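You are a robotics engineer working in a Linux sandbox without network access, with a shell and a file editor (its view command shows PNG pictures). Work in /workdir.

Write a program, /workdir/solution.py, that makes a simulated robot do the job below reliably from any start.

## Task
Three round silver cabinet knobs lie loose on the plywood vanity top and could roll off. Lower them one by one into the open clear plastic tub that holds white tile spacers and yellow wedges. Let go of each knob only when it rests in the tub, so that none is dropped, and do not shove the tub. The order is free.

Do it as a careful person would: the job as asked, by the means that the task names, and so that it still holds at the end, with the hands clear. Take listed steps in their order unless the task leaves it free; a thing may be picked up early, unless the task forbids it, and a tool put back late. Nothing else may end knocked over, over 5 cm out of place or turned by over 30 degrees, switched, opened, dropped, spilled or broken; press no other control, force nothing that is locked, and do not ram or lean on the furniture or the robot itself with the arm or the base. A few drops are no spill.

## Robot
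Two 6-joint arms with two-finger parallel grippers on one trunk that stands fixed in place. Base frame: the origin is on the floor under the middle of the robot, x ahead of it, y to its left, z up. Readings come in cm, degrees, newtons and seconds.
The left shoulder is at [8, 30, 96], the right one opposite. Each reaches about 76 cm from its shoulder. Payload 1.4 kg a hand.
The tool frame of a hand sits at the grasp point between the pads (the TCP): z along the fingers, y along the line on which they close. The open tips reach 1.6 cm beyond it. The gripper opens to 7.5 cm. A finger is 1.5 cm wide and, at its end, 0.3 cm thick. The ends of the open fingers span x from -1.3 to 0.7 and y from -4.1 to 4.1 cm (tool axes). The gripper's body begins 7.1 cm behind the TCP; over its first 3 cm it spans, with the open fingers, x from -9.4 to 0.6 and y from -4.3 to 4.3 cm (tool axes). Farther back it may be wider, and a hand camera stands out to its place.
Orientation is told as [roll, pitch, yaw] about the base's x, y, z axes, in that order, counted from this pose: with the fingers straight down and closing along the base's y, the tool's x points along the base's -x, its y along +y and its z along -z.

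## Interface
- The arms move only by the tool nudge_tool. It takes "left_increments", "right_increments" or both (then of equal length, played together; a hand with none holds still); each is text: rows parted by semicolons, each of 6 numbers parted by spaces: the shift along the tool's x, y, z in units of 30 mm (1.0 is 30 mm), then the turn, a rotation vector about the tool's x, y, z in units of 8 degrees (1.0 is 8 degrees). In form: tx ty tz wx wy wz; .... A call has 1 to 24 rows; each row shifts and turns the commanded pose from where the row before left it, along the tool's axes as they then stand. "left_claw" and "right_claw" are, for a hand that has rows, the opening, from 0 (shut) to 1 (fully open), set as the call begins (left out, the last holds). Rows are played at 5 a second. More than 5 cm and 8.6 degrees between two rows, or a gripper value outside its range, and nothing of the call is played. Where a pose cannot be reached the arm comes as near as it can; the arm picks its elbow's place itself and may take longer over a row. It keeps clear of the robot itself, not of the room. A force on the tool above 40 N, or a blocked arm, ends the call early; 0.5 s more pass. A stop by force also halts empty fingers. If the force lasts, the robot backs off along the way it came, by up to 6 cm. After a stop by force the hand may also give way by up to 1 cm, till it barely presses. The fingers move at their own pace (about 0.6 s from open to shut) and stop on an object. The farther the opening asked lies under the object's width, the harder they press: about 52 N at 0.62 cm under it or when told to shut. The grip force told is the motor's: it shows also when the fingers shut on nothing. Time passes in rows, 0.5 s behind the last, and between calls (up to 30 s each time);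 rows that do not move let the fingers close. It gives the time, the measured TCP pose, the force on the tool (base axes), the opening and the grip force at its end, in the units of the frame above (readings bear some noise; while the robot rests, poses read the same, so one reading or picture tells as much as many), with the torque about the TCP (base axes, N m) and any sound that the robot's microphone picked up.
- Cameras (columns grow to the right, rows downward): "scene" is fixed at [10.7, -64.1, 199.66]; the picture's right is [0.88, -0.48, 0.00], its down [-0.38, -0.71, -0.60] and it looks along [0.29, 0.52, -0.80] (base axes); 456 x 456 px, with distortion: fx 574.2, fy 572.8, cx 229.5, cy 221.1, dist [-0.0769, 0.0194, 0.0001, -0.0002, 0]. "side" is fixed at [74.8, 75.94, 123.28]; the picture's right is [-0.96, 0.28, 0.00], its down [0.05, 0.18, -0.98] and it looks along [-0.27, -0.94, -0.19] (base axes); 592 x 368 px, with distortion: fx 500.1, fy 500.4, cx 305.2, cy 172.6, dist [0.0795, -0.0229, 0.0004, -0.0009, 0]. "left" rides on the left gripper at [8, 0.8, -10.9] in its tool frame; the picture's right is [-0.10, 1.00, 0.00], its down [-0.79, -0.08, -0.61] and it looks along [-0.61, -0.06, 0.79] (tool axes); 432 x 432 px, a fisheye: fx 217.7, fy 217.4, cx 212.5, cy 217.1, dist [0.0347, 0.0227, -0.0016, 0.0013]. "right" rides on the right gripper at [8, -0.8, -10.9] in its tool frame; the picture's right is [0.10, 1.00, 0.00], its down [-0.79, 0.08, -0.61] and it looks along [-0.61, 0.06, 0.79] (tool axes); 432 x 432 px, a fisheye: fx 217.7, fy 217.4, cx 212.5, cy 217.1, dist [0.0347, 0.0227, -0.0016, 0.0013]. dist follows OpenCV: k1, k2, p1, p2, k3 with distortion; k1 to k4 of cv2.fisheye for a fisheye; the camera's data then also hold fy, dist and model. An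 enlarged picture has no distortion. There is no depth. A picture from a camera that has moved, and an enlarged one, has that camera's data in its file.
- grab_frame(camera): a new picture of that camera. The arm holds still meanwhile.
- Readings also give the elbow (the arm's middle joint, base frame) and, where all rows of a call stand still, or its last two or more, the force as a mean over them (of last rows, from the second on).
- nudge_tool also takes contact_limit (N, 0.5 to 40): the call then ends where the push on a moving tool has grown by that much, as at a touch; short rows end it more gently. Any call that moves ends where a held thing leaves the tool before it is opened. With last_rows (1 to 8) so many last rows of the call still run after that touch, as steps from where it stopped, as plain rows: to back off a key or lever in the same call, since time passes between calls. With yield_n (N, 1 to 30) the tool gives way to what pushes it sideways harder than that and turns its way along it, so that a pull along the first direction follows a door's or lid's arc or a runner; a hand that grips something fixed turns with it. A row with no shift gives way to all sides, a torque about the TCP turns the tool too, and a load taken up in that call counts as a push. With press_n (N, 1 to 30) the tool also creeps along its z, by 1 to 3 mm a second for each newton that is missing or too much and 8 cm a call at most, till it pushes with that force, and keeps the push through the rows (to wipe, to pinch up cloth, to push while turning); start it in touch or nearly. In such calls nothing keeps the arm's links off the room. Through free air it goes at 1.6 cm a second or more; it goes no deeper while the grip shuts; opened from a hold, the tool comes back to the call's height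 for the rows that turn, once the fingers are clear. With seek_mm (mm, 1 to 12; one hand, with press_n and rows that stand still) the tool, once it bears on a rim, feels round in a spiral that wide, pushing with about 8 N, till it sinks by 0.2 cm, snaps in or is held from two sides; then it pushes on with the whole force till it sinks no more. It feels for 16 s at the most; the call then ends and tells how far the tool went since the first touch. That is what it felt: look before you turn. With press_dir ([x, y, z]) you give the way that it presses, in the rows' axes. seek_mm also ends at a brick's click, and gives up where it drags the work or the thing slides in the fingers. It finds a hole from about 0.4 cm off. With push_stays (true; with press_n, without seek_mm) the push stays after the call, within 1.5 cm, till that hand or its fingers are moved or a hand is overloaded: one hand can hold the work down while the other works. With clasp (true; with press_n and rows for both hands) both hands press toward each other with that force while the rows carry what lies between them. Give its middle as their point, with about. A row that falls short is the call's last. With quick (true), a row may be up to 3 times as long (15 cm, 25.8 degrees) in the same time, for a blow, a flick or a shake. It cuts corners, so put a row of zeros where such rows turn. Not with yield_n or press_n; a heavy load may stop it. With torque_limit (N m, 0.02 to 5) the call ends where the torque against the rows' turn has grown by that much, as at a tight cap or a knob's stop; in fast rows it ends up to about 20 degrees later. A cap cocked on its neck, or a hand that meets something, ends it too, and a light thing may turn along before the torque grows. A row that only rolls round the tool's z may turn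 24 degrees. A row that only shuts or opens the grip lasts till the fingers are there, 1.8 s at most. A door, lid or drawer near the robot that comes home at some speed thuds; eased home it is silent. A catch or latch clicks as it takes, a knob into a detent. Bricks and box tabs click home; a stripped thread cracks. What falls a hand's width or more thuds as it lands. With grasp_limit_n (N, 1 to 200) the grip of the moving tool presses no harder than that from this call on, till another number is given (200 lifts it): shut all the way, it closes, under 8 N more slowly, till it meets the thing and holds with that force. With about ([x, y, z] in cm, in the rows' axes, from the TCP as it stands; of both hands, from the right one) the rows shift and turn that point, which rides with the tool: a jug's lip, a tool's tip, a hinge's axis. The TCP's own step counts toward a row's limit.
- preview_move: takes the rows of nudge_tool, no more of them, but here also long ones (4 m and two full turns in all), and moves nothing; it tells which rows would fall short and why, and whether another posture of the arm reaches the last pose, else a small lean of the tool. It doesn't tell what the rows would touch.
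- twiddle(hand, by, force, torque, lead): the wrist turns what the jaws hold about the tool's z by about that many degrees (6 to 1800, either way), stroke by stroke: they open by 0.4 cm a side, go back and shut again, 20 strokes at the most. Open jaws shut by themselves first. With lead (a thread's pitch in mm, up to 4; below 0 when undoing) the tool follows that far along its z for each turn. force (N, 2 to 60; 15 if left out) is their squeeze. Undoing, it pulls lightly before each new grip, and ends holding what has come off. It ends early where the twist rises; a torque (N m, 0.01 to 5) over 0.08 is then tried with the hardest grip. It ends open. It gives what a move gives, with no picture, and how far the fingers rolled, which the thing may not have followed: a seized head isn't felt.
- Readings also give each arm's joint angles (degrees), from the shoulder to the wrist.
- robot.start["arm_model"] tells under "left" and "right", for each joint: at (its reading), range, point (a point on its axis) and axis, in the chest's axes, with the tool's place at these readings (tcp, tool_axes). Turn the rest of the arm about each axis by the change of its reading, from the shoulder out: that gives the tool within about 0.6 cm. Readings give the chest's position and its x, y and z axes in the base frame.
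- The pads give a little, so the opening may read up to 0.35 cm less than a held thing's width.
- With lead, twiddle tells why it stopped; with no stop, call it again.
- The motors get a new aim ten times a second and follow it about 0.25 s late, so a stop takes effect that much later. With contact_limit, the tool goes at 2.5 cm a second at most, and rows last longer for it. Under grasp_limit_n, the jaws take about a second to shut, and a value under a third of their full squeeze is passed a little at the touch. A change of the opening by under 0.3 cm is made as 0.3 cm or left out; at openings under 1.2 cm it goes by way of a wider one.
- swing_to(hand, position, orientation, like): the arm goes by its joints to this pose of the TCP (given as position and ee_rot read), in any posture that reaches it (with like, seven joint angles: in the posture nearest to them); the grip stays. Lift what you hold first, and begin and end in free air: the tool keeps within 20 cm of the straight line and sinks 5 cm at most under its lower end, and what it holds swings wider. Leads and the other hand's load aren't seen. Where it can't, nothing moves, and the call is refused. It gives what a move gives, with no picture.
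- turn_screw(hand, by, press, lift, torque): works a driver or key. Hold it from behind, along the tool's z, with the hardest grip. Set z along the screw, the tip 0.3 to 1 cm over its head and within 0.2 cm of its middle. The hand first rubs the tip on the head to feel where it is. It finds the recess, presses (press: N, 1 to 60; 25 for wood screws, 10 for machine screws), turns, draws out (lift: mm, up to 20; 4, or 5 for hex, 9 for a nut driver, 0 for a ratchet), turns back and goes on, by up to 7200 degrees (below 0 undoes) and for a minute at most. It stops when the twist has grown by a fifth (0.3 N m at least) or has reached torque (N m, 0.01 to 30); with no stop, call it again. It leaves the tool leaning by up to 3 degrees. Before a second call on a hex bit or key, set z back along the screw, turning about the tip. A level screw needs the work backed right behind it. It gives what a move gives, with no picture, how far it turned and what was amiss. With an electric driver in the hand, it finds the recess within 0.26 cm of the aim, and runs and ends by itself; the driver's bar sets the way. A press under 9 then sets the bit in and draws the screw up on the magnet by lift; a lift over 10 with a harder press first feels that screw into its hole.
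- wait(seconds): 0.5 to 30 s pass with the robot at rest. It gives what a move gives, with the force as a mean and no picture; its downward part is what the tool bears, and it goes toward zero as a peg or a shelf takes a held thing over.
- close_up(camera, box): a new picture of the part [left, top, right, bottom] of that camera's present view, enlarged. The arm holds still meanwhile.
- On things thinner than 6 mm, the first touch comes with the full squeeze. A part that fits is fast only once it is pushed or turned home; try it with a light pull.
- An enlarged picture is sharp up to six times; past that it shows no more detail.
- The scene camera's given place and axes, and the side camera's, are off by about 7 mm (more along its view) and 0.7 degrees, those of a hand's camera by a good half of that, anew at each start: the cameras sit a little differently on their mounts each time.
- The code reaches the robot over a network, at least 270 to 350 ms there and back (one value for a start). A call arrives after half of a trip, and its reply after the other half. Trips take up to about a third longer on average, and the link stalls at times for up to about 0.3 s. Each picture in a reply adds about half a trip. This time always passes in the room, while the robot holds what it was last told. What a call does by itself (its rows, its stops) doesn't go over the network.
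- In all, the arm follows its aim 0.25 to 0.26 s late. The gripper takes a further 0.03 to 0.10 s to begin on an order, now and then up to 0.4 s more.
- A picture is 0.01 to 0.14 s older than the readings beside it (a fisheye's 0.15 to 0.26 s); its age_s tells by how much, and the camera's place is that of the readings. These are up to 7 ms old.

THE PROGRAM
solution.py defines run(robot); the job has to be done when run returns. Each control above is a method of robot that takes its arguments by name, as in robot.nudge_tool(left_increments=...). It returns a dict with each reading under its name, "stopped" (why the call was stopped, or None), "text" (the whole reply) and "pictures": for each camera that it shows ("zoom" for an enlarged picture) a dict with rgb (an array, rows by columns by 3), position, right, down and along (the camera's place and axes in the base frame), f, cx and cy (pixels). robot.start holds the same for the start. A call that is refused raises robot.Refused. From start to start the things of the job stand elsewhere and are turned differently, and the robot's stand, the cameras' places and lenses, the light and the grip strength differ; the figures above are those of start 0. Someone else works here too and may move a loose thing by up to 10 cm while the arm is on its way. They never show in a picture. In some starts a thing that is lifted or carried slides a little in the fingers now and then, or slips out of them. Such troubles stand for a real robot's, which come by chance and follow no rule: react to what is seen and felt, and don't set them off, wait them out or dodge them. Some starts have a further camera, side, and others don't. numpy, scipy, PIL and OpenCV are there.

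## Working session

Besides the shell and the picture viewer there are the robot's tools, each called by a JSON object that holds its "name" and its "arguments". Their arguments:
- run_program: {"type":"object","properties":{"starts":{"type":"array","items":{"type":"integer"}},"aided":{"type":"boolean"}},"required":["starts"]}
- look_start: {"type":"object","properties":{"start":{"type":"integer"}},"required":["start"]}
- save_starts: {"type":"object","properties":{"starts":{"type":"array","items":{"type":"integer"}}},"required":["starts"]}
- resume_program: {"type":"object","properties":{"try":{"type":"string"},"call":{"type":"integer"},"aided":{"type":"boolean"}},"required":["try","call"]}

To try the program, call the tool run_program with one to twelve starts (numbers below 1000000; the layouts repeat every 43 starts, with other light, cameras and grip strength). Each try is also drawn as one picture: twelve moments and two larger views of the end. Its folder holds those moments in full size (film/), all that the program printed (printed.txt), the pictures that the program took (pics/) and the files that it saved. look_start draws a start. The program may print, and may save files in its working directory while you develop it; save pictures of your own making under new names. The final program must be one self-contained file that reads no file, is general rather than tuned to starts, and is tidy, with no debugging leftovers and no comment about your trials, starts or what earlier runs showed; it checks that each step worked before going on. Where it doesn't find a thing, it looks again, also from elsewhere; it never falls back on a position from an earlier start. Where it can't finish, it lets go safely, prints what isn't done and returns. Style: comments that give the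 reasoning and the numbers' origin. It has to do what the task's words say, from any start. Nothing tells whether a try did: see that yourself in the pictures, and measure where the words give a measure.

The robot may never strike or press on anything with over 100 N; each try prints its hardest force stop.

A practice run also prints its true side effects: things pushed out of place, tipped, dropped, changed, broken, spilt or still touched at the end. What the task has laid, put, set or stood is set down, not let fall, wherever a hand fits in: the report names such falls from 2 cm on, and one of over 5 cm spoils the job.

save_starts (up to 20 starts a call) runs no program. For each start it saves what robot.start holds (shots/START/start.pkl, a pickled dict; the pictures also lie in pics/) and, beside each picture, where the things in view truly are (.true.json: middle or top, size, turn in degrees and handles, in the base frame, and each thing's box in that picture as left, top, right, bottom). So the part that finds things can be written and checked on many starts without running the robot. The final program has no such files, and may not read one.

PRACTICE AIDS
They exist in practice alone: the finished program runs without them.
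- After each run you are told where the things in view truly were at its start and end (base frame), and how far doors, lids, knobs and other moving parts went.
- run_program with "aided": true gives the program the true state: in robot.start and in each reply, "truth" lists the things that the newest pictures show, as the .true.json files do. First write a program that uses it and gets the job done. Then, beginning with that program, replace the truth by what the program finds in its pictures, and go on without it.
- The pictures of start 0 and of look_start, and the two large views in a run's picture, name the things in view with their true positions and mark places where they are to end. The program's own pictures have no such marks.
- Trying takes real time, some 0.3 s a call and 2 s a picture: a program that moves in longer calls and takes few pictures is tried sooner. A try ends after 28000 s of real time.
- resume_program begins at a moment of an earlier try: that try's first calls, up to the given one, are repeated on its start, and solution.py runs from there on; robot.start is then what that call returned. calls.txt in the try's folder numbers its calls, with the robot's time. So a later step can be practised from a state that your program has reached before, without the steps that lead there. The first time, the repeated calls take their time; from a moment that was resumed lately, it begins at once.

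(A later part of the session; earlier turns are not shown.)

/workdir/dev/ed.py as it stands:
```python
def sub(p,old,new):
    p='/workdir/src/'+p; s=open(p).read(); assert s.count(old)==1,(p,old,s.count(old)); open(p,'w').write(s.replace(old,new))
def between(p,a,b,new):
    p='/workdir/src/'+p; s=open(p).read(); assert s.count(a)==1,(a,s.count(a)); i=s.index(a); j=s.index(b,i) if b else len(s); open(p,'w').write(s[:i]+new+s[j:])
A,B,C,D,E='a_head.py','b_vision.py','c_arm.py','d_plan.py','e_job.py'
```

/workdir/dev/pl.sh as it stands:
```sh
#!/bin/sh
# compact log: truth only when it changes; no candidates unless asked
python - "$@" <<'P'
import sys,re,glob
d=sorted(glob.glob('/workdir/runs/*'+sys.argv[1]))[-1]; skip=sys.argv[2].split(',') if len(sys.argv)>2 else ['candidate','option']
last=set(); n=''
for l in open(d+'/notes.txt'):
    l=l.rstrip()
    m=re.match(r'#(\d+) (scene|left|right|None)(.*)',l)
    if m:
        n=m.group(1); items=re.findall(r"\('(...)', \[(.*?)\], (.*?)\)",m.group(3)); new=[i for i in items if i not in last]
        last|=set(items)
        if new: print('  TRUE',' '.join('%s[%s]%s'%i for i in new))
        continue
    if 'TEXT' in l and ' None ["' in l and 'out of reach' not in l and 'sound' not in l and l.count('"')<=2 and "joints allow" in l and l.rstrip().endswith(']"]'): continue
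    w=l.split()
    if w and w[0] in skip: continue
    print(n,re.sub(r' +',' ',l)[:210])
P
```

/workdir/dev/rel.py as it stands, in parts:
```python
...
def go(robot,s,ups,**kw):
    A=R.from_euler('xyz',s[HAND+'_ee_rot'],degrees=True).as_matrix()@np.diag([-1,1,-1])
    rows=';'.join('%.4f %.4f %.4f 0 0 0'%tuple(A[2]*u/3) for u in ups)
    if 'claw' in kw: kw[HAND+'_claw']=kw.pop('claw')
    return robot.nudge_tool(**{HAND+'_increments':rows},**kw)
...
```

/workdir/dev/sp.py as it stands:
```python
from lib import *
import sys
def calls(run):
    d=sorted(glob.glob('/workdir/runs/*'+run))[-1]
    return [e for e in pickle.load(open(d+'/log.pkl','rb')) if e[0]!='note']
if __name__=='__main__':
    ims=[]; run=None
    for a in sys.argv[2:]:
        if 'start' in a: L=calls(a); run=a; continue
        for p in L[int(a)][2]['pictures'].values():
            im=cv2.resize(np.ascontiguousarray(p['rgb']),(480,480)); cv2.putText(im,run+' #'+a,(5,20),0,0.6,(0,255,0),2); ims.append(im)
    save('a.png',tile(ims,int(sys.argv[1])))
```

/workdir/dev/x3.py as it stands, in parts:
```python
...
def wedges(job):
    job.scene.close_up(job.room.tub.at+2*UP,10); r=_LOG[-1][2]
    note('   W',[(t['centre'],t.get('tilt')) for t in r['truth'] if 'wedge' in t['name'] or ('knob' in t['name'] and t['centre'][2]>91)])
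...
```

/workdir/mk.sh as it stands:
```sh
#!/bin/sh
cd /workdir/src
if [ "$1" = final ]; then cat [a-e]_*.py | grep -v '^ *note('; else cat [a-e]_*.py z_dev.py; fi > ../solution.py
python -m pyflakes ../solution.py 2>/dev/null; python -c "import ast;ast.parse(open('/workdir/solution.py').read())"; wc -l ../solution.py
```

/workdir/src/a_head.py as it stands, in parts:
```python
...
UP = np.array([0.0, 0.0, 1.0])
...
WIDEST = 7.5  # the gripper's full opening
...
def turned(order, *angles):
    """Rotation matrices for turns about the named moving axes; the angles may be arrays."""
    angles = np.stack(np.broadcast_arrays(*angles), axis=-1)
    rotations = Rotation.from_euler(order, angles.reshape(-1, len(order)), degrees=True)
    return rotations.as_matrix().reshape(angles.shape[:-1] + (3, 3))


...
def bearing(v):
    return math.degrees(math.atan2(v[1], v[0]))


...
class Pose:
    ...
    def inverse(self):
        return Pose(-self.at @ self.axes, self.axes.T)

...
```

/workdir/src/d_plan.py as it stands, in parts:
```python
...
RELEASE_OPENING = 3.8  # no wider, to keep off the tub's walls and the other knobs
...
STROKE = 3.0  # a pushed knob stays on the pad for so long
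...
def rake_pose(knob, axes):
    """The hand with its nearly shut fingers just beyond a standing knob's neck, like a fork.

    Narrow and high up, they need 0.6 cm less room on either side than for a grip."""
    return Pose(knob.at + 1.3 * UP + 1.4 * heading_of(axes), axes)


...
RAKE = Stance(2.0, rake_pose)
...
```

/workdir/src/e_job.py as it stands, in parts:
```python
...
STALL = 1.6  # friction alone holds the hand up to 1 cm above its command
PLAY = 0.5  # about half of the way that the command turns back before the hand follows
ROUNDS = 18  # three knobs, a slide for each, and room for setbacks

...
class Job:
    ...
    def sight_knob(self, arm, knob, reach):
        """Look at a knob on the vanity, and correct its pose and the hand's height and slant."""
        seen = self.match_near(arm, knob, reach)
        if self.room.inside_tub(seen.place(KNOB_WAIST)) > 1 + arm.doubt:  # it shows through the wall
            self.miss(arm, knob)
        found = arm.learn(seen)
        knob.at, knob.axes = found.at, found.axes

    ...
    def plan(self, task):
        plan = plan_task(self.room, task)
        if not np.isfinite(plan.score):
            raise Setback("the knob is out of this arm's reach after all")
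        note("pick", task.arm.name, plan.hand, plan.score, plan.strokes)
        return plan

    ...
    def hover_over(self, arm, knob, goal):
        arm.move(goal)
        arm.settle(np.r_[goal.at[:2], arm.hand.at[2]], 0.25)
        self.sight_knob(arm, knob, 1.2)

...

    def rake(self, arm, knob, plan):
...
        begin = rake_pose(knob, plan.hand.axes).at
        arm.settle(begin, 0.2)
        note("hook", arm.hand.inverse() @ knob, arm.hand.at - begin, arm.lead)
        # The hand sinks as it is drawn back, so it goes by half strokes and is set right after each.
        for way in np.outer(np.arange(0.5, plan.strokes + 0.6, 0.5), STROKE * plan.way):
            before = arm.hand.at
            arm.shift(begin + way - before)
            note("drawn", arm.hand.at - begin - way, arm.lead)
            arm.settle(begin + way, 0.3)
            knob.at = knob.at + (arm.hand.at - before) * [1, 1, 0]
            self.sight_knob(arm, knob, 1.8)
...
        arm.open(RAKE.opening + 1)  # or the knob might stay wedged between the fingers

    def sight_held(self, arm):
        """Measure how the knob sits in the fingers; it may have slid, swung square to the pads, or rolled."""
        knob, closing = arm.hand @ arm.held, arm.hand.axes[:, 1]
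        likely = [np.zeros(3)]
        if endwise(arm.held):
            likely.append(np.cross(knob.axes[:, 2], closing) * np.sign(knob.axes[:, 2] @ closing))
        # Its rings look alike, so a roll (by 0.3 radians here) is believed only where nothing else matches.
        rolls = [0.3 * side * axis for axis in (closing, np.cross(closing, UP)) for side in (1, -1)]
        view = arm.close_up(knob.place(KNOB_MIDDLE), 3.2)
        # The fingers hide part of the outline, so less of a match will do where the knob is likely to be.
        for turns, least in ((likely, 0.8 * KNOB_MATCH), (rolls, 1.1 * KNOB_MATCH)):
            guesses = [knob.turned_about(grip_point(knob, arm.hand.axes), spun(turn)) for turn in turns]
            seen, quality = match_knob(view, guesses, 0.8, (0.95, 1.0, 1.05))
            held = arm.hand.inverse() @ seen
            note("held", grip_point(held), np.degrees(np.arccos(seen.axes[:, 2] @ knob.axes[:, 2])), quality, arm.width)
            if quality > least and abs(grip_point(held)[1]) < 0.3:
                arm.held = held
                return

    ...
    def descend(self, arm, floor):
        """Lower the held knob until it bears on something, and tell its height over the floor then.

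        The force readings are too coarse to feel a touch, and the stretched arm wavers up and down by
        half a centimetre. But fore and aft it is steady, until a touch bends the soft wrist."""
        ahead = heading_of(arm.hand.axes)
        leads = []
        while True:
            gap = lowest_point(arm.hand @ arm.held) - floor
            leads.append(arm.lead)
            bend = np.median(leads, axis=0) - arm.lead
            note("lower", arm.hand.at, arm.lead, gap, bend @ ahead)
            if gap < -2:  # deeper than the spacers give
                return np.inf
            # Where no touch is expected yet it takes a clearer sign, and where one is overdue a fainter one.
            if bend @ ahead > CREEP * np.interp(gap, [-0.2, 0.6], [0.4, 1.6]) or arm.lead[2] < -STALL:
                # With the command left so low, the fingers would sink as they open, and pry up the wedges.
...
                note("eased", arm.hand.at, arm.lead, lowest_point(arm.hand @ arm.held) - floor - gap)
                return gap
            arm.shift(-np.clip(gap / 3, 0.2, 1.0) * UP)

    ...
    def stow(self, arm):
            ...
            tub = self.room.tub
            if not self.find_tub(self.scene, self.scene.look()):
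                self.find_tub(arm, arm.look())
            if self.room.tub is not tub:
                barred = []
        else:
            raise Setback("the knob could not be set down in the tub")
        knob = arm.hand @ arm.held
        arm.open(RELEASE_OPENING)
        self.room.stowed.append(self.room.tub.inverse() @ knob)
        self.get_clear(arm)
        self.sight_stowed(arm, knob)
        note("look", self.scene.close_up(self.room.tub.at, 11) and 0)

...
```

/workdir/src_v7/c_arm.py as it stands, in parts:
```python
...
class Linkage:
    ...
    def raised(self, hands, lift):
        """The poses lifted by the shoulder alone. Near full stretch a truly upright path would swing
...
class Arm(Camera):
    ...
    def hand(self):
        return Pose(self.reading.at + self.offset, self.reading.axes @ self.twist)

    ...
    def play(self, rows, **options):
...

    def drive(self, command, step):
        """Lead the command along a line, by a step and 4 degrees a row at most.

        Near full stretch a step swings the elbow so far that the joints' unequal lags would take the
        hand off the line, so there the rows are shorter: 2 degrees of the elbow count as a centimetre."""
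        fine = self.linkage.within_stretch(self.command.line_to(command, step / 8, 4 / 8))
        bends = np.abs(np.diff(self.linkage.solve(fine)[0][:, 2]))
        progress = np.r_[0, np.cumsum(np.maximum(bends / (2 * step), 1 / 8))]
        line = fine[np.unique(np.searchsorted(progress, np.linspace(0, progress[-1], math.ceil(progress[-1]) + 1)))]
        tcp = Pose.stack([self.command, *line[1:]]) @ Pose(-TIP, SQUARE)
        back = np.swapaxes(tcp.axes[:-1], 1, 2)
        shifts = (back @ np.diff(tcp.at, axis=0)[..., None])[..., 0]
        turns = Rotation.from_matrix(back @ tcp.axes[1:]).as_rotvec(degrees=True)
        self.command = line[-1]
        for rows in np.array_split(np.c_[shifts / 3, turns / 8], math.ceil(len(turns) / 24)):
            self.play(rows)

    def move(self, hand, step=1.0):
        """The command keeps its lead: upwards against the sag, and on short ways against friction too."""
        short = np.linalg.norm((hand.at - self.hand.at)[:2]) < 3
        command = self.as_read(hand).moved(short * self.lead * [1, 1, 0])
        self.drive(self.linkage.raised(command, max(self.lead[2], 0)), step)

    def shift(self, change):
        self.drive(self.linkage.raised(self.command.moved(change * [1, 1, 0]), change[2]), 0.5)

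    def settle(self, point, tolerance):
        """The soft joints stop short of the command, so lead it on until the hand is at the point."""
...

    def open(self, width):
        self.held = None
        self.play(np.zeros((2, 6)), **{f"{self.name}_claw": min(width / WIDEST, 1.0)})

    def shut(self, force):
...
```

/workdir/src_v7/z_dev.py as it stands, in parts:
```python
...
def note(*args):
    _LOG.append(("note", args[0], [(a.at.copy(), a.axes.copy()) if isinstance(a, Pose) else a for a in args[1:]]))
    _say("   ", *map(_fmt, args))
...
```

```bash
cd /workdir; sh dev/pl.sh 060_start65 candidate,via,ways | sed -n '/^165/,$p' | cut -c1-190; python dev/sp.py 3 060_start65 73 154 210 2>&1 | tail -2; grep -nE "^#(6[0-9]|7[0-3]|15[0-9]|2[01][0-9]) " runs/060_start65/notes.txt | cut -c1-30 | tr '\n' ' '
```

```text
165  sight left <[59.15 20.64 89.58] yaw0 ax[ 0.1 -0.4]> 0.59 <[59.4 19.53 96.15] h-11 t46.8>
165  pick left <[59.09 20.61 89.6 ] h-10 t40.0> 2.50 0
170  sight left <[59.21 20.81 89.68] yaw0 ax[-0.2 0.1]> 0.57 <[59.28 20.61 93.03] h-10 t43.6>
172  sight left <[59.15 20.83 89.54] yaw0 ax[-0.1 0.1]> 0.54 <[59.31 20.7 92.21] h-10 t42.9>
176  sight left <[59.21 20.83 89.57] yaw0 ax[ 0. -0.]> 0.41 <[59.05 20.87 89.69] h-10 t40.0>
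176  rim [-0.31 -0.01 -0.11] [-0.09 0.02 0.12] [ 0. 0.23 -0.8 ]
176  shut 3.07
176  shut 3.02
  TRUE cab[60.3, 20.0, 92.0]1
180  held [-0.26 0. -0.15] 0.41 0.33 3.02
180  drop [-3. 2.4 3.26] <[61.16 -0.95 93.47] h-76 t64.0> <[ 61.02 -0.9 101. ] h-73 t68.0> -0.58
  TRUE cab[59.0, 6.4, 102.0]28
184  held [-0.31 0. -0.11] 0.48 0.45 3.02
185  tub sight <[62.83 2.48 89.6 ] yaw107 ax[ 0.2 -0.1]> 0.47 <[62.47 2.85 89.6 ] yaw108 ax[0. 0.]> <[ 58.41 6.67 100.99] h-73 t67.6> 1.50
185  learnt [-1.72 1.15 0.35] [ 0.91 -0.65 -0.92]
185  drop [-3. 2.4 3.26] <[61.12 -0.91 93.48] h-76 t65.5> <[ 60.97 -0.86 101.02] h-73 t69.5> -0.61
  TRUE cab[61.8, -1.1, 102.1]29
187  tub sight <[62.37 3.03 89.85] yaw107 ax[-0.5 0.7]> 0.25 <[62.47 2.85 89.6 ] yaw107 ax[0. 0.]> <[ 60.71 -0.74 101.25] h-73 t69.6> 0.84
187  drop [-3. 2.4 3.26] <[61.12 -0.91 93.48] h-76 t65.5> <[ 60.97 -0.86 101.02] h-73 t69.5> -0.61
  TRUE cab[62.2, -1.3, 99.2]27
190  tub sight <[62.52 2.61 89.74] yaw107 ax[0.3 0.4]> 0.41 <[62.47 2.85 89.6 ] yaw107 ax[0. 0.]> <[60.96 -0.86 98.34] h-74 t67.8> 0.84
190  learnt [-1.81 1.34 0.18] [ 0.79 -0.41 -0.6 ]
  TRUE cab[62.5, -1.4, 97.3]26
192  tub sight <[62.44 2.78 89.59] yaw107 ax[0.1 0.2]> 0.39 <[62.47 2.85 89.6 ] yaw107 ax[0. 0.]> <[61.15 -0.82 96.28] h-75 t66.7> 0.00
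192  learnt [-1.79 1.4 0.19] [ 0.75 -0.31 -0.47]
193  held [-0.31 -0. -0.1 ] 0.24 0.41 3.02
193  lower [61.16 -0.76 96.27] [ 0.15 -0.11 -0.15] 2.77 0.00
193  lower [61.25 -0.85 95.62] [ 0.06 -0.03 -0.42] 2.12 0.05
193  lower [61.36 -0.76 94.99] [-0.07 -0.11 -0.5 ] 1.50 0.03
193  lower [61.23 -0.93 94.51] [ 0.04 0.07 -0.52] 1.02 0.13
193  lower [61.16 -0.98 94.1 ] [ 0.11 0.12 -0.45] 0.62 0.13
193  lower [61.29 -0.95 94.02] [-0.03 0.1 -0.57] 0.53 0.10
193  lower [61.15 -1.01 93.81] [ 0.09 0.16 -0.57] 0.33 0.08
193  lower [61.2 -1.01 93.84] [ 0.04 0.16 -0.79] 0.35 0.08
193  lower [61.2 -1.04 93.76] [ 0.03 0.2 -0.91] 0.27 0.10
193  lower [61.21 -1. 93.76] [ 0.01 0.16 -1.11] 0.27 0.06
193  lower [61.28 -0.99 93.71] [-0.08 0.15 -1.26] 0.22 0.05
193  lower [61.26 -1.13 93.67] [-0.07 0.29 -1.42] 0.18 0.18
193  eased [61.3 -1.14 93.76] [-0.04 0.28 -0.15] 0.08
  TRUE cab[62.6, -2.1, 93.9]7 cab[65.8, 0.9, 93.6]14
209  stowed <[61.35 -1.35 93.72] h105 t153.5> <[61.31 -0.93 92.74] yaw0 ax[-2.4 6.6]> 0.51
210  look 0
215  box <[ 52.25 -22.75 89.6 ] yaw95 ax[0. 0.]> 0.63
216  tub scene <[62.57 2.81 89.6 ] yaw107 ax[0. 0.]> 0.20
216  stayed 47.25 0.00
217 >> 3 of 3 knobs were set down in the tub.
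86:#63 right [('cab', [60.3, 1 88:#64 scene [('cab', [60.3, 1 92:#71 scene [('cab', [60.3, 1 93:#72 scene [('cab', [60.3, 1 95:#73 scene [('cab', [60.3, 1 205:#153 right [('cab', [60.3, 207:#154 scene [('cab', [60.3, 211:#158 scene [('cab', [60.3, 212:#159 scene [('cab', [60.3, 275:#209 left [('cab', [62.6,  277:#210 scene [('cab', [62.6, 281:#214 scene [('cab', [62.6, 282:#215 scene [('cab', [62.6, 284:#216 scene [('cab', [62.6, 287:#217 scene [('cab', [62.6, 
```

```bash
cd /workdir/dev && cat > e82.py <<'E'
from ed import *
sub(E,'''                # With the command left so low, the fingers would sink as they open, and pry up the wedges.
                arm.shift(max(bend[2] + PLAY, 0.1) * UP)
''','''                if bend[2] > 0.25:  # take off the pressure that has built up, but not so much that the knob lifts
                    arm.shift((bend[2] - 0.1) * UP)
''')
sub(E,'''PLAY = 0.5  # about half of the way that the command turns back before the hand follows
''','')
sub(E,'''        arm.open(RELEASE_OPENING)
''','''        arm.open(RELEASE_OPENING, rise=0.8)  # or the empty fingers would sink on, and lever up a wedge
        note("opened", arm.hand.at, arm.lead)
''')
sub(C,'''    def drive(self, command, step):''','''    def drive(self, command, step, **options):''')
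sub(C,'''            self.play(rows)
''','''            self.play(rows, **options)
''')
sub(C,'''    def open(self, width):
        self.held = None
        self.play(np.zeros((2, 6)), **{f"{self.name}_claw": min(width / WIDEST, 1.0)})
''','''    def open(self, width, rise=0.0):
        """The fingers open at once; the arm lags, so it rises only after they have let go."""
        self.held = None
        self.drive(self.linkage.raised(self.command, rise), 1.0, **{f"{self.name}_claw": width / WIDEST})
''')
between(E,'    def rake(self','    def sight_held','''    def rake(self, arm, knob, plan):
        """Draw a knob back along the vanity with the fingers as a fork. They don't close on it."""
        self.hover_over(arm, knob, arm.linkage.raised(rake_pose(knob, plan.hand.axes), 1.2))
        hooked = rake_pose(knob, plan.hand.axes)
        arm.move(hooked)
        arm.settle(hooked.at, 0.25)
        note("hook", arm.hand.inverse() @ knob, arm.hand.at - hooked.at, arm.lead)
        # The hand sinks as it is drawn back, so it goes by half strokes and is set right after each.
        for half in range(1, 2 * plan.strokes + 1):
            before, goal = arm.hand.at, hooked.at + half * STROKE / 2 * plan.way
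            arm.shift(goal - before)
            note("drawn", arm.hand.at - goal, arm.lead)
            arm.settle(goal, 0.3)
            knob.at = knob.at + (arm.hand.at - before) * [1, 1, 0]
            self.sight_knob(arm, knob, 1.8)
            note("raked", (knob.at - arm.hand.at) @ turned("Z", bearing(-plan.way)), arm.lead)
        arm.open(RAKE.opening + 1)  # or the knob might stay wedged in the fork

''')
E
python e82.py && cd .. && ./mk.sh
```

```text
1802 ../solution.py
```

{"name": "run_program", "arguments": {"starts": [120,118,163,161,108,236], "aided": true}}

```text
start 120: the program ran to its end; ended at 443 s after 305 calls; force stops 0; side effects: none; picture: runs/062_start120/film.png
truly, at the start (base frame, cm): cabinet knob middle [56.6, 14.5, 90.8], turned -163.0 degrees; clear plastic tub middle [61.5, 0.7, 93.5], turned -90.0 degrees; cabinet knob middle [57.0, -9.8, 90.8], turned 105.0 degrees; cabinet knob middle [48.2, 10.1, 90.8], turned 10.0 degrees; construction screw middle [45.9, -19.5, 90.4], turned -88.0 degrees; construction screw middle [45.9, -19.5, 91.2], turned 92.0 degrees; construction screw middle [45.9, -19.5, 92.0], turned -88.0 degrees; construction screw middle [45.9, -19.5, 92.8], turned 91.0 degrees; construction screw middle [47.0, -20.1, 90.4], turned 92.0 degrees; construction screw middle [45.9, -19.5, 93.6], turned -88.0 degrees; construction screw middle [47.0, -20.1, 92.0], turned 92.0 degrees; construction screw middle [47.0, -20.1, 92.8], turned -88.0 degrees; construction screw middle [47.0, -20.1, 93.6], turned 91.0 degrees; construction screw middle [48.0, -19.4, 91.2], turned 92.0 degrees; construction screw middle [48.0, -19.4, 92.8], turned 92.0 degrees; bit holder middle [48.6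, -21.5, 94.7], turned -88.0 degrees
truly, at the end (base frame, cm): cabinet knob middle [64.0, 3.3, 93.8], turned 159.0 degrees; clear plastic tub middle [61.5, 0.7, 93.5], turned -90.0 degrees; cabinet knob middle [61.4, -1.9, 93.9], turned 45.0 degrees; cabinet knob middle [64.9, -0.1, 93.7], turned -50.0 degrees; construction screw middle [45.9, -19.5, 93.6], turned -88.0 degrees; construction screw middle [45.9, -19.5, 92.8], turned 91.0 degrees; construction screw middle [45.9, -19.5, 92.0], turned -88.0 degrees; construction screw middle [45.9, -19.5, 91.2], turned 92.0 degrees; construction screw middle [47.0, -20.1, 93.6], turned 91.0 degrees; bit holder middle [48.6, -21.5, 94.7], turned -88.0 degrees; construction screw middle [45.9, -19.5, 90.4], turned -88.0 degrees; construction screw middle [47.0, -20.1, 92.0], turned 92.0 degrees; construction screw middle [47.0, -20.1, 90.4], turned 92.0 degrees; construction screw middle [48.0, -19.4, 93.6], turned -89.0 degrees; screw box middle [48.5, -19.7, 98.0], turned -88.0 degrees; construction screw middle [48.0, -19.4, 92.8], turned 92.0 degrees
truly, parts that move: screw box lid turns from 0 (shut) to 168 (open) degrees: -0 at the start, -0 to -0 on the way, -0 at the end
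3 of 3 knobs were set down in the tub.

start 118: the program ran to its end; ended at 337 s after 220 calls; force stops 0; side effects: none; picture: runs/062_start118/film.png
truly, at the start (base frame, cm): cabinet knob middle [50.2, 27.8, 90.8], turned 114.0 degrees; clear plastic tub middle [61.2, 6.5, 93.5], turned 90.0 degrees; cabinet knob middle [55.0, -4.3, 90.8], turned 94.0 degrees; cabinet knob middle [49.7, 12.7, 90.8], turned -107.0 degrees; construction screw middle [45.9, -14.5, 90.4], turned -88.0 degrees; construction screw middle [45.9, -14.5, 91.2], turned 92.0 degrees; construction screw middle [45.9, -14.5, 92.0], turned -88.0 degrees; construction screw middle [45.9, -14.5, 92.8], turned 91.0 degrees; construction screw middle [47.0, -15.1, 90.4], turned 92.0 degrees; construction screw middle [47.0, -15.1, 91.2], turned -88.0 degrees; construction screw middle [45.9, -14.5, 93.6], turned -88.0 degrees; construction screw middle [47.0, -15.1, 92.0], turned 92.0 degrees; construction screw middle [47.0, -15.1, 92.8], turned -88.0 degrees; construction screw middle [47.0, -15.1, 93.6], turned 91.0 degrees; bit holder middle [48.6, -16.5, 94.7], turned -88.0 degrees; construction screw middle [48.0, -14.4, 90.4], turned -89.0 degrees
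truly, at the end (base frame, cm): cabinet knob middle [61.4, 9.4, 93.9], turned 134.0 degrees; clear plastic tub middle [61.2, 6.5, 93.5], turned 90.0 degrees; cabinet knob middle [64.6, 6.8, 93.7], turned 132.0 degrees; cabinet knob middle [60.6, 5.8, 93.6], turned -88.0 degrees; construction screw middle [45.9, -14.5, 93.6], turned -88.0 degrees; construction screw middle [45.9, -14.5, 92.8], turned 91.0 degrees; bit holder middle [48.6, -16.5, 94.7], turned -88.0 degrees; construction screw middle [45.9, -14.5, 92.0], turned -88.0 degrees; construction screw middle [47.0, -15.1, 93.6], turned 91.0 degrees; construction screw middle [45.9, -14.5, 91.2], turned 92.0 degrees; construction screw middle [47.0, -15.1, 92.8], turned -88.0 degrees; construction screw middle [47.0, -15.1, 92.0], turned 92.0 degrees; construction screw middle [45.9, -14.5, 90.4], turned -88.0 degrees; construction screw middle [47.0, -15.1, 91.2], turned -88.0 degrees; construction screw middle [47.0, -15.1, 90.4], turned 92.0 degrees
truly, parts that move: screw box lid turns from 0 (shut) to 168 (open) degrees: -0 at the start, -0 to -0 on the way, -0 at the end
3 of 3 knobs were set down in the tub.

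start 163: the program ran to its end; ended at 424 s after 291 calls; force stops 1, the hardest at 40 N; side effects: deck spacer tipped; deck spacer tipped; wedge tipped; picture: runs/062_start163/film.png
truly, at the start (base frame, cm): cabinet knob middle [56.6, 14.5, 90.8], turned -163.0 degrees; clear plastic tub middle [61.5, 0.7, 93.5], turned -90.0 degrees; cabinet knob middle [57.0, -9.8, 90.8], turned 105.0 degrees; cabinet knob middle [48.2, 10.1, 90.8], turned 10.0 degrees; construction screw middle [45.9, -19.5, 91.2], turned 92.0 degrees; construction screw middle [45.9, -19.5, 92.0], turned -88.0 degrees; construction screw middle [45.9, -19.5, 92.8], turned 91.0 degrees; construction screw middle [45.9, -19.5, 93.6], turned -88.0 degrees; construction screw middle [47.0, -20.1, 92.8], turned -88.0 degrees; construction screw middle [47.0, -20.1, 93.6], turned 91.0 degrees; construction screw middle [48.0, -19.4, 92.0], turned -88.0 degrees; construction screw middle [48.0, -19.4, 92.8], turned 92.0 degrees; bit holder middle [48.6, -21.5, 94.7], turned -88.0 degrees; construction screw middle [48.0, -19.4, 93.6], turned -89.0 degrees; construction screw middle [49.0, -20.0, 92.8], turned -88.0 degrees; construction screw middle [49.0, -20.0, 93.6], turned 92.0 degrees
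truly, at the end (base frame, cm): cabinet knob middle [64.1, 2.8, 91.7], turned -108.0 degrees; clear plastic tub middle [61.5, 1.0, 93.5], turned -92.0 degrees; cabinet knob middle [60.7, -3.5, 93.9], turned 97.0 degrees; cabinet knob middle [62.5, 2.7, 93.9], turned -25.0 degrees; construction screw middle [45.9, -19.5, 93.6], turned -88.0 degrees; construction screw middle [45.9, -19.5, 92.8], turned 91.0 degrees; construction screw middle [45.9, -19.5, 92.0], turned -88.0 degrees; bit holder middle [48.6, -21.5, 94.7], turned -88.0 degrees; construction screw middle [47.0, -20.1, 93.6], turned 91.0 degrees; construction screw middle [45.9, -19.5, 91.2], turned 92.0 degrees; construction screw middle [47.0, -20.1, 92.8], turned -88.0 degrees; construction screw middle [45.9, -19.5, 90.4], turned -88.0 degrees; screw box middle [48.5, -19.7, 98.0], turned -88.0 degrees; construction screw middle [48.0, -19.4, 93.6], turned -89.0 degrees; construction screw middle [48.0, -19.4, 92.8], turned 92.0 degrees; construction screw middle [48.0, -19.4, 92.0], turned -88.0 degrees
truly, parts that move: screw box lid turns from 0 (shut) to 168 (open) degrees: -0 at the start, -0 to -0 on the way, -0 at the end
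Setback: the left arm stopped: stopped in row 1 (left hand): the force on the tool passed its limit at 40 N (the readings are from after the stop); the commanded pose is now the measured one.
2 of 3 knobs were set down in the tub.
Not done: a knob is still on the vanity, at x 58, y -7.

start 161: the program ran to its end; ended at 368 s after 245 calls; force stops 0; side effects: none; picture: runs/062_start161/film.png
truly, at the start (base frame, cm): cabinet knob middle [50.2, 27.8, 90.8], turned 114.0 degrees; clear plastic tub middle [61.2, 6.5, 93.5], turned 90.0 degrees; cabinet knob middle [55.0, -4.3, 90.8], turned 94.0 degrees; cabinet knob middle [49.7, 12.7, 90.8], turned -107.0 degrees; construction screw middle [45.9, -14.5, 90.4], turned -88.0 degrees; construction screw middle [45.9, -14.5, 91.2], turned 92.0 degrees; construction screw middle [45.9, -14.5, 92.0], turned -88.0 degrees; construction screw middle [45.9, -14.5, 92.8], turned 91.0 degrees; construction screw middle [47.0, -15.1, 90.4], turned 92.0 degrees; construction screw middle [47.0, -15.1, 91.2], turned -88.0 degrees; construction screw middle [45.9, -14.5, 93.6], turned -88.0 degrees; construction screw middle [47.0, -15.1, 92.0], turned 92.0 degrees; construction screw middle [47.0, -15.1, 92.8], turned -88.0 degrees; construction screw middle [47.0, -15.1, 93.6], turned 91.0 degrees; bit holder middle [48.6, -16.5, 94.7], turned -88.0 degrees; construction screw middle [48.0, -14.4, 90.4], turned -89.0 degrees
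truly, at the end (base frame, cm): cabinet knob middle [64.5, 7.4, 93.7], turned 109.0 degrees; clear plastic tub middle [61.2, 6.5, 93.5], turned 90.0 degrees; cabinet knob middle [60.5, 6.0, 93.6], turned 136.0 degrees; cabinet knob middle [61.4, 9.7, 93.9], turned -66.0 degrees; construction screw middle [45.9, -14.5, 93.6], turned -88.0 degrees; construction screw middle [45.9, -14.5, 92.8], turned 91.0 degrees; bit holder middle [48.6, -16.5, 94.7], turned -88.0 degrees; construction screw middle [47.0, -15.1, 93.6], turned 91.0 degrees; construction screw middle [45.9, -14.5, 91.2], turned 92.0 degrees; construction screw middle [47.0, -15.1, 92.8], turned -88.0 degrees; construction screw middle [47.0, -15.1, 92.0], turned 92.0 degrees; construction screw middle [47.0, -15.1, 91.2], turned -88.0 degrees; construction screw middle [47.0, -15.1, 90.4], turned 92.0 degrees
truly, parts that move: screw box lid turns from 0 (shut) to 168 (open) degrees: -0 at the start, -0 to -0 on the way, -0 at the end; left chest top drawer slides from 0 (shut) to 412 (open) mm: 0 at the start, 0 to 0 on the way, 0 at the end
3 of 3 knobs were set down in the tub.

start 108: the program ran to its end; ended at 433 s after 264 calls; force stops 0; side effects: none; picture: runs/062_start108/film.png
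truly, at the start (base frame, cm): cabinet knob middle [60.3, 19.9, 90.8], turned 38.0 degrees; clear plastic tub middle [63.8, 1.7, 93.5], turned 107.0 degrees; cabinet knob middle [61.0, -12.1, 90.8], turned 22.0 degrees; cabinet knob middle [46.8, -6.1, 90.8], turned -173.0 degrees; construction screw middle [50.9, -24.5, 92.8], turned 91.0 degrees; construction screw middle [52.0, -25.1, 92.0], turned 92.0 degrees; construction screw middle [52.0, -25.1, 92.8], turned -88.0 degrees; construction screw middle [52.0, -25.1, 93.6], turned 91.0 degrees; construction screw middle [53.0, -24.4, 90.4], turned -89.0 degrees; construction screw middle [53.0, -24.4, 91.2], turned 92.0 degrees; construction screw middle [53.0, -24.4, 92.8], turned 92.0 degrees; construction screw middle [53.0, -24.4, 93.6], turned -89.0 degrees; bit holder middle [53.6, -26.5, 94.7], turned -88.0 degrees; construction screw middle [54.0, -25.0, 90.4], turned 92.0 degrees; construction screw middle [54.0, -25.0, 91.2], turned -88.0 degrees; construction screw middle [54.0, -25.0, 92.0], turned 92.0 degrees
truly, at the end (base frame, cm): cabinet knob middle [62.7, -0.3, 93.7], turned -8.0 degrees; clear plastic tub middle [63.8, 1.7, 93.5], turned 107.0 degrees; cabinet knob middle [63.5, 4.0, 93.8], turned 51.0 degrees; cabinet knob middle [67.4, 2.8, 93.7], turned -104.0 degrees; construction screw middle [50.9, -24.5, 92.8], turned 91.0 degrees; construction screw middle [52.0, -25.1, 93.6], turned 91.0 degrees; construction screw middle [52.0, -25.1, 92.8], turned -88.0 degrees; construction screw middle [52.0, -25.1, 92.0], turned 92.0 degrees; bit holder middle [53.6, -26.5, 94.7], turned -88.0 degrees
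truly, parts that move: screw box lid turns from 0 (shut) to 168 (open) degrees: -0 at the start, -0 to -0 on the way, -0 at the end
Setback: the knob is not where it was.
Setback: the fingers did not close squarely on the knob.
3 of 3 knobs were set down in the tub.

start 236: the program ran to its end; ended at 279 s after 177 calls; force stops 0; side effects: none; picture: runs/062_start236/film.png
truly, at the start (base frame, cm): cabinet knob middle [39.7, 31.4, 90.8], turned 11.0 degrees; clear plastic tub middle [57.3, 2.8, 93.5], turned 7.0 degrees; cabinet knob middle [42.5, -0.8, 90.8], turned -125.0 degrees; cabinet knob middle [45.1, 8.0, 90.8], turned 36.0 degrees; construction screw middle [40.9, -19.5, 90.4], turned -88.0 degrees; construction screw middle [40.9, -19.5, 91.2], turned 92.0 degrees; construction screw middle [42.0, -20.1, 90.4], turned 92.0 degrees; construction screw middle [40.9, -19.5, 92.0], turned -88.0 degrees; construction screw middle [42.0, -20.1, 91.2], turned -88.0 degrees; construction screw middle [42.0, -20.1, 92.0], turned 92.0 degrees; construction screw middle [40.9, -19.5, 92.8], turned 91.0 degrees; construction screw middle [42.0, -20.1, 92.8], turned -88.0 degrees; construction screw middle [40.9, -19.5, 93.6], turned -88.0 degrees; construction screw middle [42.0, -20.1, 93.6], turned 91.0 degrees; bit holder middle [43.6, -21.5, 94.7], turned -88.0 degrees; construction screw middle [43.0, -19.4, 91.2], turned 92.0 degrees
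truly, at the end (base frame, cm): cabinet knob middle [57.8, -0.7, 93.7], turned -61.0 degrees; clear plastic tub middle [57.3, 2.8, 93.5], turned 7.0 degrees; cabinet knob middle [60.7, 4.5, 93.5], turned -103.0 degrees; cabinet knob middle [57.3, 5.3, 93.5], turned 74.0 degrees; bit holder middle [43.6, -21.5, 94.7], turned -88.0 degrees; construction screw middle [40.9, -19.5, 93.6], turned -88.0 degrees; construction screw middle [40.9, -19.5, 92.8], turned 91.0 degrees; construction screw middle [42.0, -20.1, 93.6], turned 91.0 degrees; construction screw middle [40.9, -19.5, 92.0], turned -88.0 degrees; construction screw middle [40.9, -19.5, 91.2], turned 92.0 degrees; construction screw middle [40.9, -19.5, 90.4], turned -88.0 degrees; screw box middle [43.5, -19.7, 98.0], turned -88.0 degrees; construction screw middle [43.0, -19.4, 93.6], turned -89.0 degrees; construction screw middle [44.0, -20.0, 93.6], turned 92.0 degrees; screw box lid middle [43.5, -19.7, 107.3], turned to -0.0 degrees (shut 0.0, open 168.0); construction screw middle [45.0, -19.3, 93.6], turned -88.0 degrees
truly, parts that move: left chest top drawer slides from 0 (shut) to 412 (open) mm: 0 at the start, 0 to 0 on the way, 0 at the end; screw box lid turns from 0 (shut) to 168 (open) degrees: -0 at the start, -0 to -0 on the way, -0 at the end
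Setback: the knob is not where it was.
3 of 3 knobs were set down in the tub.
```

```bash
cd /workdir; sh dev/pl.sh 062_start163 candidate,via,ways,box,stayed | cut -c1-200 | sed -n '/^5[0-9] /,$p' | grep -vE "^[0-9]+ +sight|learnt" | head -170
```

```text
54  tub scene <[60.65 0.19 89.6 ] yaw-92 ax[ 0. -0.]> 0.72
58  task <[51.11 -9.57 89.6 ] yaw-0 ax[ 0. -0.]> left 2.00 [0. 3.2 2.93] 0 65.27
58  task <[47.42 9.26 89.6 ] yaw0 ax[0. 0.]> left None [ 3. -0. 3.29] 0 63.98
58  task <[55.8 13.61 89.6 ] yaw0 ax[0. 0.]> left None [-0.75 -0.8 3.05] 0 61.39
58  pick left <[ 52.18 -10.47 90.9 ] h-40 t52.5> 1.18 2
62  tub sight <[60.87 -1.33 91.67] yaw-97 ax[-3.4 2.5]> 0.71 <[60.7 -0.12 89.6 ] yaw-90 ax[ 0. -0.]> <[ 50.33 -8.29 100.48] h-40 t58.6> 2.50
63  pick left <[ 52.35 -10.22 90.9 ] h-28 t50.0> 1.32 2
67  pick left <[ 52.4 -10.22 90.9 ] h-28 t50.0> 1.34 2
71  hook <[ 1.89 -0.04 -0.09] h180 t50.2> [-0.1 0.08 0.1 ] [ 0.01 -0.03 -0.85]
71  drawn [ 0.57 -0.39 -0.41] [-0.56 0.36 -0.44]
  TRUE cab[50.6, -7.7, 90.9]0
80  raked [-1.56 0.09 -1.36] [-0.07 -0.2 0.75]
80  drawn [ 0.11 -0.19 0.15] [-0.18 -0.01 0.6 ]
  TRUE cab[50.2, -7.6, 90.9]0
82  raked [-0.69 0.01 -1.47] [-0.21 -0.04 0.6 ]
82  drawn [ 0.17 -0.04 0.4 ] [-0.39 0.01 0.2 ]
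  TRUE cab[49.1, -6.9, 90.8]0
86  raked [-0.4 -0.02 -1.68] [-0.48 0.08 -0.32]
86  drawn [ 0.13 -0.19 0.29] [-0.63 0.29 -0.61]
  TRUE cab[47.7, -6.2, 90.8]0
91  raked [-0.52 -0.02 -1.56] [-0.94 0.62 -1.14]
  TRUE cab[47.7, -6.0, 90.9]0
99  tub scene <[60.65 0.19 89.6 ] yaw-92 ax[ 0. -0.]> 0.72
103  task <[46.89 -6.75 89.6 ] yaw-0 ax[ 0. -0.]> left None [-0.75 3.2 2.98] 0 65.17
103  task <[47.42 9.26 89.6 ] yaw0 ax[0. 0.]> left None [ 3. -0. 3.29] 0 63.65
103  task <[55.8 13.61 89.6 ] yaw-0 ax[ 0. -0.]> left None [-0.75 -0.8 3.05] 0 61.43
103  pick left <[46.86 -6.74 89.6 ] h-19 t42.5> 2.35 0
103  pick left <[46.86 -6.74 89.6 ] h-19 t42.5> 2.35 0
107  pick left <[46.87 -6.71 89.6 ] h-19 t42.5> 2.35 0
114  rim [-0.33 0.12 -0.06] [-0.2 -0.05 0.13] [-0.01 -0.08 -0.51]
114  shut 2.89
114  shut 2.86
  TRUE cab[47.5, -6.1, 92.1]1
119  held [-0.26 0.01 -0.08] 0.35 0.38 2.86
119  drop [ 3. -0. 3.29] <[60.24 -3.06 93.1 ] h-29 t44.5> <[ 60.15 -3. 100.61] h-29 t51.5> 0.77
  TRUE cab[53.3, 1.4, 100.7]7
124  held [-0.24 0. -0.1 ] 0.31 0.37 2.86
125  tub sight <[61.54 0.25 90.33] yaw-97 ax[-2.3 -1. ]> 0.68 <[60.7 -0.12 89.6 ] yaw-97 ax[ 0. -0.]> <[ 53.06 1.05 100.15] h-29 t50.5> 1.50
125  drop [ 3. -0. 3.29] <[60.24 -3.07 93.09] h-29 t44.5> <[ 60.15 -3.01 100.61] h-29 t51.5> 0.77
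  TRUE cab[60.6, -2.6, 102.1]9
129  tub sight <[61.23 0.78 89.96] yaw-97 ax[-0.7 -0.7]> 0.70 <[60.7 -0.12 89.6 ] yaw-97 ax[ 0. -0.]> <[ 60.12 -3.04 101.18] h-29 t51.6> 1.20
129  drop [ 3. -0. 3.29] <[60.26 -3.07 93.09] h-29 t44.5> <[ 60.17 -3.02 100.61] h-29 t51.5> 0.77
  TRUE cab[61.3, -1.7, 99.3]6
132  tub sight <[60.63 -0.34 89.37] yaw-97 ax[-0.3 -0.1]> 0.73 <[60.7 -0.12 89.6 ] yaw-97 ax[ 0. -0.]> <[60.27 -3.08 97.95] h-29 t48.6> 0.00
  TRUE cab[61.2, -1.6, 96.9]4
134  tub sight <[60.64 -0.23 89.5 ] yaw-97 ax[ 0.3 -0.1]> 0.72 <[60.7 -0.12 89.6 ] yaw-97 ax[ 0. -0.]> <[60.15 -2.83 95.76] h-29 t46.3> 0.00
135  held [-0.24 -0. -0.11] 0.16 0.41 2.86
135  lower [60.19 -2.72 95.87] [ 0.32 -0.31 -0.04] 2.73 0.00
135  lower [60.27 -2.82 95.42] [ 0.24 -0.21 -0.5 ] 2.29 0.06
135  lower [60.31 -2.86 94.55] [ 0.21 -0.18 -0.4 ] 1.43 0.05
135  lower [60.41 -2.84 94.07] [ 0.1 -0.19 -0.39] 0.95 0.11
135  lower [60.34 -2.88 93.5 ] [ 0.17 -0.15 -0.14] 0.40 0.05
135  lower [60.37 -2.89 93.51] [ 0.14 -0.14 -0.35] 0.41 0.07
135  lower [60.37 -2.86 93.18] [ 0.14 -0.17 -0.22] 0.08 0.04
135  lower [60.28 -2.85 92.96] [ 0.22 -0.18 -0.2 ] -0.12 -0.03
135  lower [60.34 -2.88 92.92] [ 0.16 -0.14 -0.36] -0.17 0.03
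135  lower [60.4 -2.87 92.9 ] [ 0.09 -0.15 -0.54] -0.20 0.08
135  eased [60.4 -2.87 92.9 ] [ 0.09 -0.15 -0.54] 0.00
135  opened [60.45 -3.01 92.99] [ 0.06 -0.01 0.17]
  TRUE cab[61.4, -1.8, 93.9]7
148  stowed <[60.5 -2.93 92.74] yaw-10 ax[-1.2 1.9]> <[60.31 -2.92 92.91] yaw-0 ax[0.7 6.1]> 0.64
149  look 0
156  tub scene <[60.65 0.18 89.6 ] yaw-92 ax[ 0. -0.]> 0.63
159  task <[47.42 9.26 89.6 ] yaw0 ax[0. 0.]> left None [-0.75 -0.8 3.05] 0 61.43
159  task <[55.8 13.61 89.6 ] yaw-0 ax[ 0. -0.]> left None [-3. 2.4 3.26] 0 63.67
159  pick left <[55.76 13.67 89.6 ] h-56 t40.0> 2.31 0
159  pick left <[55.76 13.67 89.6 ] h-56 t40.0> 2.31 0
164  pick left <[55.69 13.64 89.6 ] h-56 t40.0> 2.31 0
174  rim [-0.22 -0.04 -0.05] [0. 0.08 0.22] [ 0.16 -0.02 -0.48]
174  shut 2.86
174  shut 2.82
  TRUE cab[56.8, 14.6, 92.4]1
179  held [-0.24 -0. -0.09] 0.14 0.36 2.82
179  drop [0. 4. 2.96] <[64.66 -0.6 92.93] h-9 t49.0> <[ 64.58 -0.55 100.77] h-11 t55.5> 0.63
  TRUE cab[57.3, 2.5, 101.5]18
183  held [-0.23 0.01 -0.09] 0.18 0.38 2.82
  TRUE cab[57.3, 2.5, 101.6]18
184  tub sight <[59.22 -1.17 89.6 ] yaw-97 ax[3.4 3. ]> 0.57 <[60.7 -0.12 89.6 ] yaw-97 ax[ 0. -0.]> <[ 56.22 1.35 100.62] h-11 t54.8> 1.50
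184  drop [-0.75 4. 2.95] <[64.76 0.09 92.93] h-9 t49.0> <[ 64.67 0.14 100.78] h-11 t55.6> 0.57
  TRUE cab[63.9, 0.8, 101.6]16
  TRUE cab[64.0, 0.8, 101.7]16
187  tub sight <[61.25 0.69 90.05] yaw-97 ax[-0.9 0.2]> 0.60 <[60.7 -0.12 89.6 ] yaw-98 ax[ 0. -0.]> <[ 64.38 0.31 101.03] h-11 t55.7> 0.77
187  drop [-0.75 4. 2.95] <[64.75 0.11 92.93] h-9 t49.0> <[ 64.67 0.16 100.78] h-11 t55.6> 0.61
  TRUE cab[64.6, 1.5, 98.3]13
190  tub sight <[61.12 -0.12 89.52] yaw-97 ax[0.6 0.6]> 0.62 <[60.7 -0.12 89.6 ] yaw-97 ax[ 0. -0.]> <[64.64 0.24 97.15] h-10 t52.1> 0.00
  TRUE cab[64.6, 1.8, 97.6]12
192  tub sight <[61.53 -0.62 90.5 ] yaw-97 ax[-0.2 0.5]> 0.66 <[60.7 -0.12 89.6 ] yaw-97 ax[ 0. -0.]> <[64.79 0.09 96.71] h-10 t52.0> 0.00
  TRUE cab[64.7, 1.8, 97.8]13
194  held [-0.25 -0. -0.07] 0.37 0.30 2.82
194  lower [64.03 0.5 96.07] [ 0.2 -0.03 -0.81] 3.08 0.00
194  lower [64.11 0.48 95.41] [ 0.14 -0.02 -1.15] 2.43 0.03
194  lower [64.07 0.54 93.93] [ 0.19 -0.09 -0.48] 0.98 -0.01
194  lower [63.84 0.74 92.59] [ 0.42 -0.29 0.53] -0.32 -0.25
194  lower [63.91 0.68 92.62] [ 0.35 -0.22 0.31] -0.31 -0.17
194  lower [64.14 0.54 92.1 ] [ 0.12 -0.08 0.63] -0.83 0.08
194  eased [64.14 0.54 92.1 ] [ 0.12 -0.08 0.63] 0.00
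194 #200 TEXT 284.9 stopped in row 1 (left hand): the force on the tool passed its limit at 40 N (the readings are from after the stop); the commanded pose is now the measured one ['stops so far: 1, t
194 >> Setback: the left arm stopped: stopped in row 1 (left hand): the force on the tool passed its limit at 40 N (the readings are from after the stop); the commanded pose is now the measured one.
194 #201 TEXT 286.9 None ['stops so far: 1, the hardest at 40 N']
194 #202 TEXT 288.5 None ['stops so far: 1, the hardest at 40 N']
194 #203 TEXT 290.6 None ['stops so far: 1, the hardest at 40 N']
194 #204 TEXT 294.1 None ['stops so far: 1, the hardest at 40 N']
194 #205 TEXT 297.5 None ['stops so far: 1, the hardest at 40 N']
194 #206 TEXT 298.7 None ['stops so far: 1, the hardest at 40 N']
  TRUE cab[64.1, 2.8, 91.7]56 cab[60.7, -3.5, 93.9]3
209  tub scene <[57.07 1.25 89.6 ] yaw-86 ax[ 0. -0.]> 0.09
219 #220 TEXT 317.0 None ['stops so far: 1, the hardest at 40 N']
225 #226 TEXT 330.2 None ['stops so far: 1, the hardest at 40 N']
225 #227 TEXT 331.5 None ['stops so far: 1, the hardest at 40 N']
225  task <[47.42 9.26 89.6 ] yaw0 ax[0. 0.]> right None [-2.25 2.4 3.17] 0 65.60
225 #228 TEXT 334.7 None ['stops so far: 1, the hardest at 40 N']
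225  pick right <[47.39 9.24 89.6 ] h43 t42.5> 2.46 0
225  pick right <[47.39 9.24 89.6 ] h43 t42.5> 2.46 0
225 #229 TEXT 338.4 None ['stops so far: 1, the hardest at 40 N']
225 #230 TEXT 342.0 None ['stops so far: 1, the hardest at 40 N']
225 #231 TEXT 344.9 None ['stops so far: 1, the hardest at 40 N']
225 #232 TEXT 346.1 None ['stops so far: 1, the hardest at 40 N']
234  pick right <[47.41 9.23 89.6 ] h43 t42.5> 2.46 0
234 #235 TEXT 349.0 None ['stops so far: 1, the hardest at 40 N']
236 #237 TEXT 350.8 None ['stops so far: 1, the hardest at 40 N']
238 #239 TEXT 352.6 None ['stops so far: 1, the hardest at 40 N']
238 #240 TEXT 353.8 None ['stops so far: 1, the hardest at 40 N']
238 #241 TEXT 354.8 None ['stops so far: 1, the hardest at 40 N']
242  rim [-0.26 -0.2 -0.09] [-0.2 0.08 0.16] [-0.31 0.09 -0.89]
242 #243 TEXT 357.9 None ['stops so far: 1, the hardest at 40 N']
242  shut 2.99
242 #244 TEXT 359.3 None ['stops so far: 1, the hardest at 40 N']
242  shut 2.96
242 #245 TEXT 360.7 None ['stops so far: 1, the hardest at 40 N']
242 #246 TEXT 361.9 None ['stops so far: 1, the hardest at 40 N']
  TRUE cab[48.1, 10.3, 92.5]1
247  held [-0.22 -0.01 -0.15] 0.55 0.43 2.96
247  drop [-2.25 2.4 3.17] <[63.45 1.85 93.19] h9 t55.0> <[ 63.36 1.79 100.82] h10 t61.3> 0.89
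247 #248 TEXT 367.3 None ['stops so far: 1, the hardest at 40 N']
247 #249 TEXT 368.7 None ['stops so far: 1, the hardest at 40 N']
247 #250 TEXT 372.1 None ['stops so far: 1, the hardest at 40 N']
247 #251 TEXT 373.3 None ['stops so far: 1, the hardest at 40 N']
  TRUE cab[55.6, 1.4, 101.9]19
252  held [-0.21 0. -0.16] 0.42 0.32 2.92
253  tub sight <[60.41 -0.45 89.67] yaw-93 ax[-1.5 0.9]> 0.35 <[60.7 -0.12 89.6 ] yaw-97 ax[ 0. -0.]> <[ 55.51 0.33 100.81] h11 t60.8> 1.50
253  drop [-2.25 2.4 3.17] <[63.29 2.02 93.14] h19 t52.0> <[ 63.19 1.97 100.77] h20 t58.7> 1.07
253 #254 TEXT 379.4 None ['stops so far: 1, the hardest at 40 N']
253 #255 TEXT 380.6 None ['stops so far: 1, the hardest at 40 N']
  TRUE cab[62.9, 2.9, 102.4]18
256  tub sight <[63.72 0.1 88.77] yaw-97 ax[ 2.3 -0.8]> 0.25 <[60.7 -0.12 89.6 ] yaw-93 ax[ 0. -0.]> <[ 63.23 2.02 101.32] h20 t58.7> 0.73
256  drop [-2.25 2.4 3.17] <[63.29 2.02 93.14] h19 t52.0> <[ 63.19 1.97 100.77] h20 t58.7> 1.07
256 #257 TEXT 382.4 None ['stops so far: 1, the hardest at 40 N']
256 #258 TEXT 384.0 None ['stops so far: 1, the hardest at 40 N']
  TRUE cab[62.9, 2.8, 99.3]15
259  tub sight <[59.24 -1.02 90.43] yaw-94 ax[-1.2 0.4]> 0.21 <[60.7 -0.12 89.6 ] yaw-93 ax[ 0. -0.]> <[63.16 2.01 98.25] h19 t55.9> 0.73
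259 #260 TEXT 386.1 None ['stops so far: 1, the hardest at 40 N']
  TRUE cab[63.1, 2.8, 97.5]13
261  tub sight <[60.79 -0.16 89.76] yaw-95 ax[-0.6 -0.2]> 0.31 <[60.7 -0.12 89.6 ] yaw-93 ax[ 0. -0.]> <[63.3 1.98 96.46] h19 t54.3> 0.73
262  held [-0.18 -0. -0.16] 0.64 0.30 2.89
262  lower [63.27 2.05 96.28] [ 0.06 -0.09 -0.65] 3.08 0.00
262 #263 TEXT 388.8 None ['stops so far: 1, the hardest at 40 N']
262  lower [63.24 2.01 95.54] [ 0.08 -0.06 -0.91] 2.35 -0.01
262 #264 TEXT 390.0 None ['stops so far: 1, the hardest at 40 N']
262  lower [63.19 2.01 94.71] [ 0.11 -0.07 -0.86] 1.54 -0.03
262 #265 TEXT 391.2 None ['stops so far: 1, the hardest at 40 N']
262  lower [63.24 1.98 94.05] [ 0.04 -0.05 -0.72] 0.89 0.02
262 #266 TEXT 392.2 None ['stops so far: 1, the hardest at 40 N']
262  lower [63.21 1.94 93.7 ] [ 0.06 -0.01 -0.67] 0.55 -0.01
262 #267 TEXT 393.2 None ['stops so far: 1, the hardest at 40 N']
262  lower [63.24 1.97 93.37] [ 0.02 -0.05 -0.54] 0.24 0.03
262 #268 TEXT 394.2 None ['stops so far: 1, the hardest at 40 N']
262  lower [63.24 1.96 93.38] [ 0.02 -0.04 -0.75] 0.25 0.04
262 #269 TEXT 395.2 None ['stops so far: 1, the hardest at 40 N']
262  lower [63.23 1.94 92.96] [ 0.02 -0.03 -0.53] -0.17 0.02
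262 #270 TEXT 396.2 None ['stops so far: 1, the hardest at 40 N']
```

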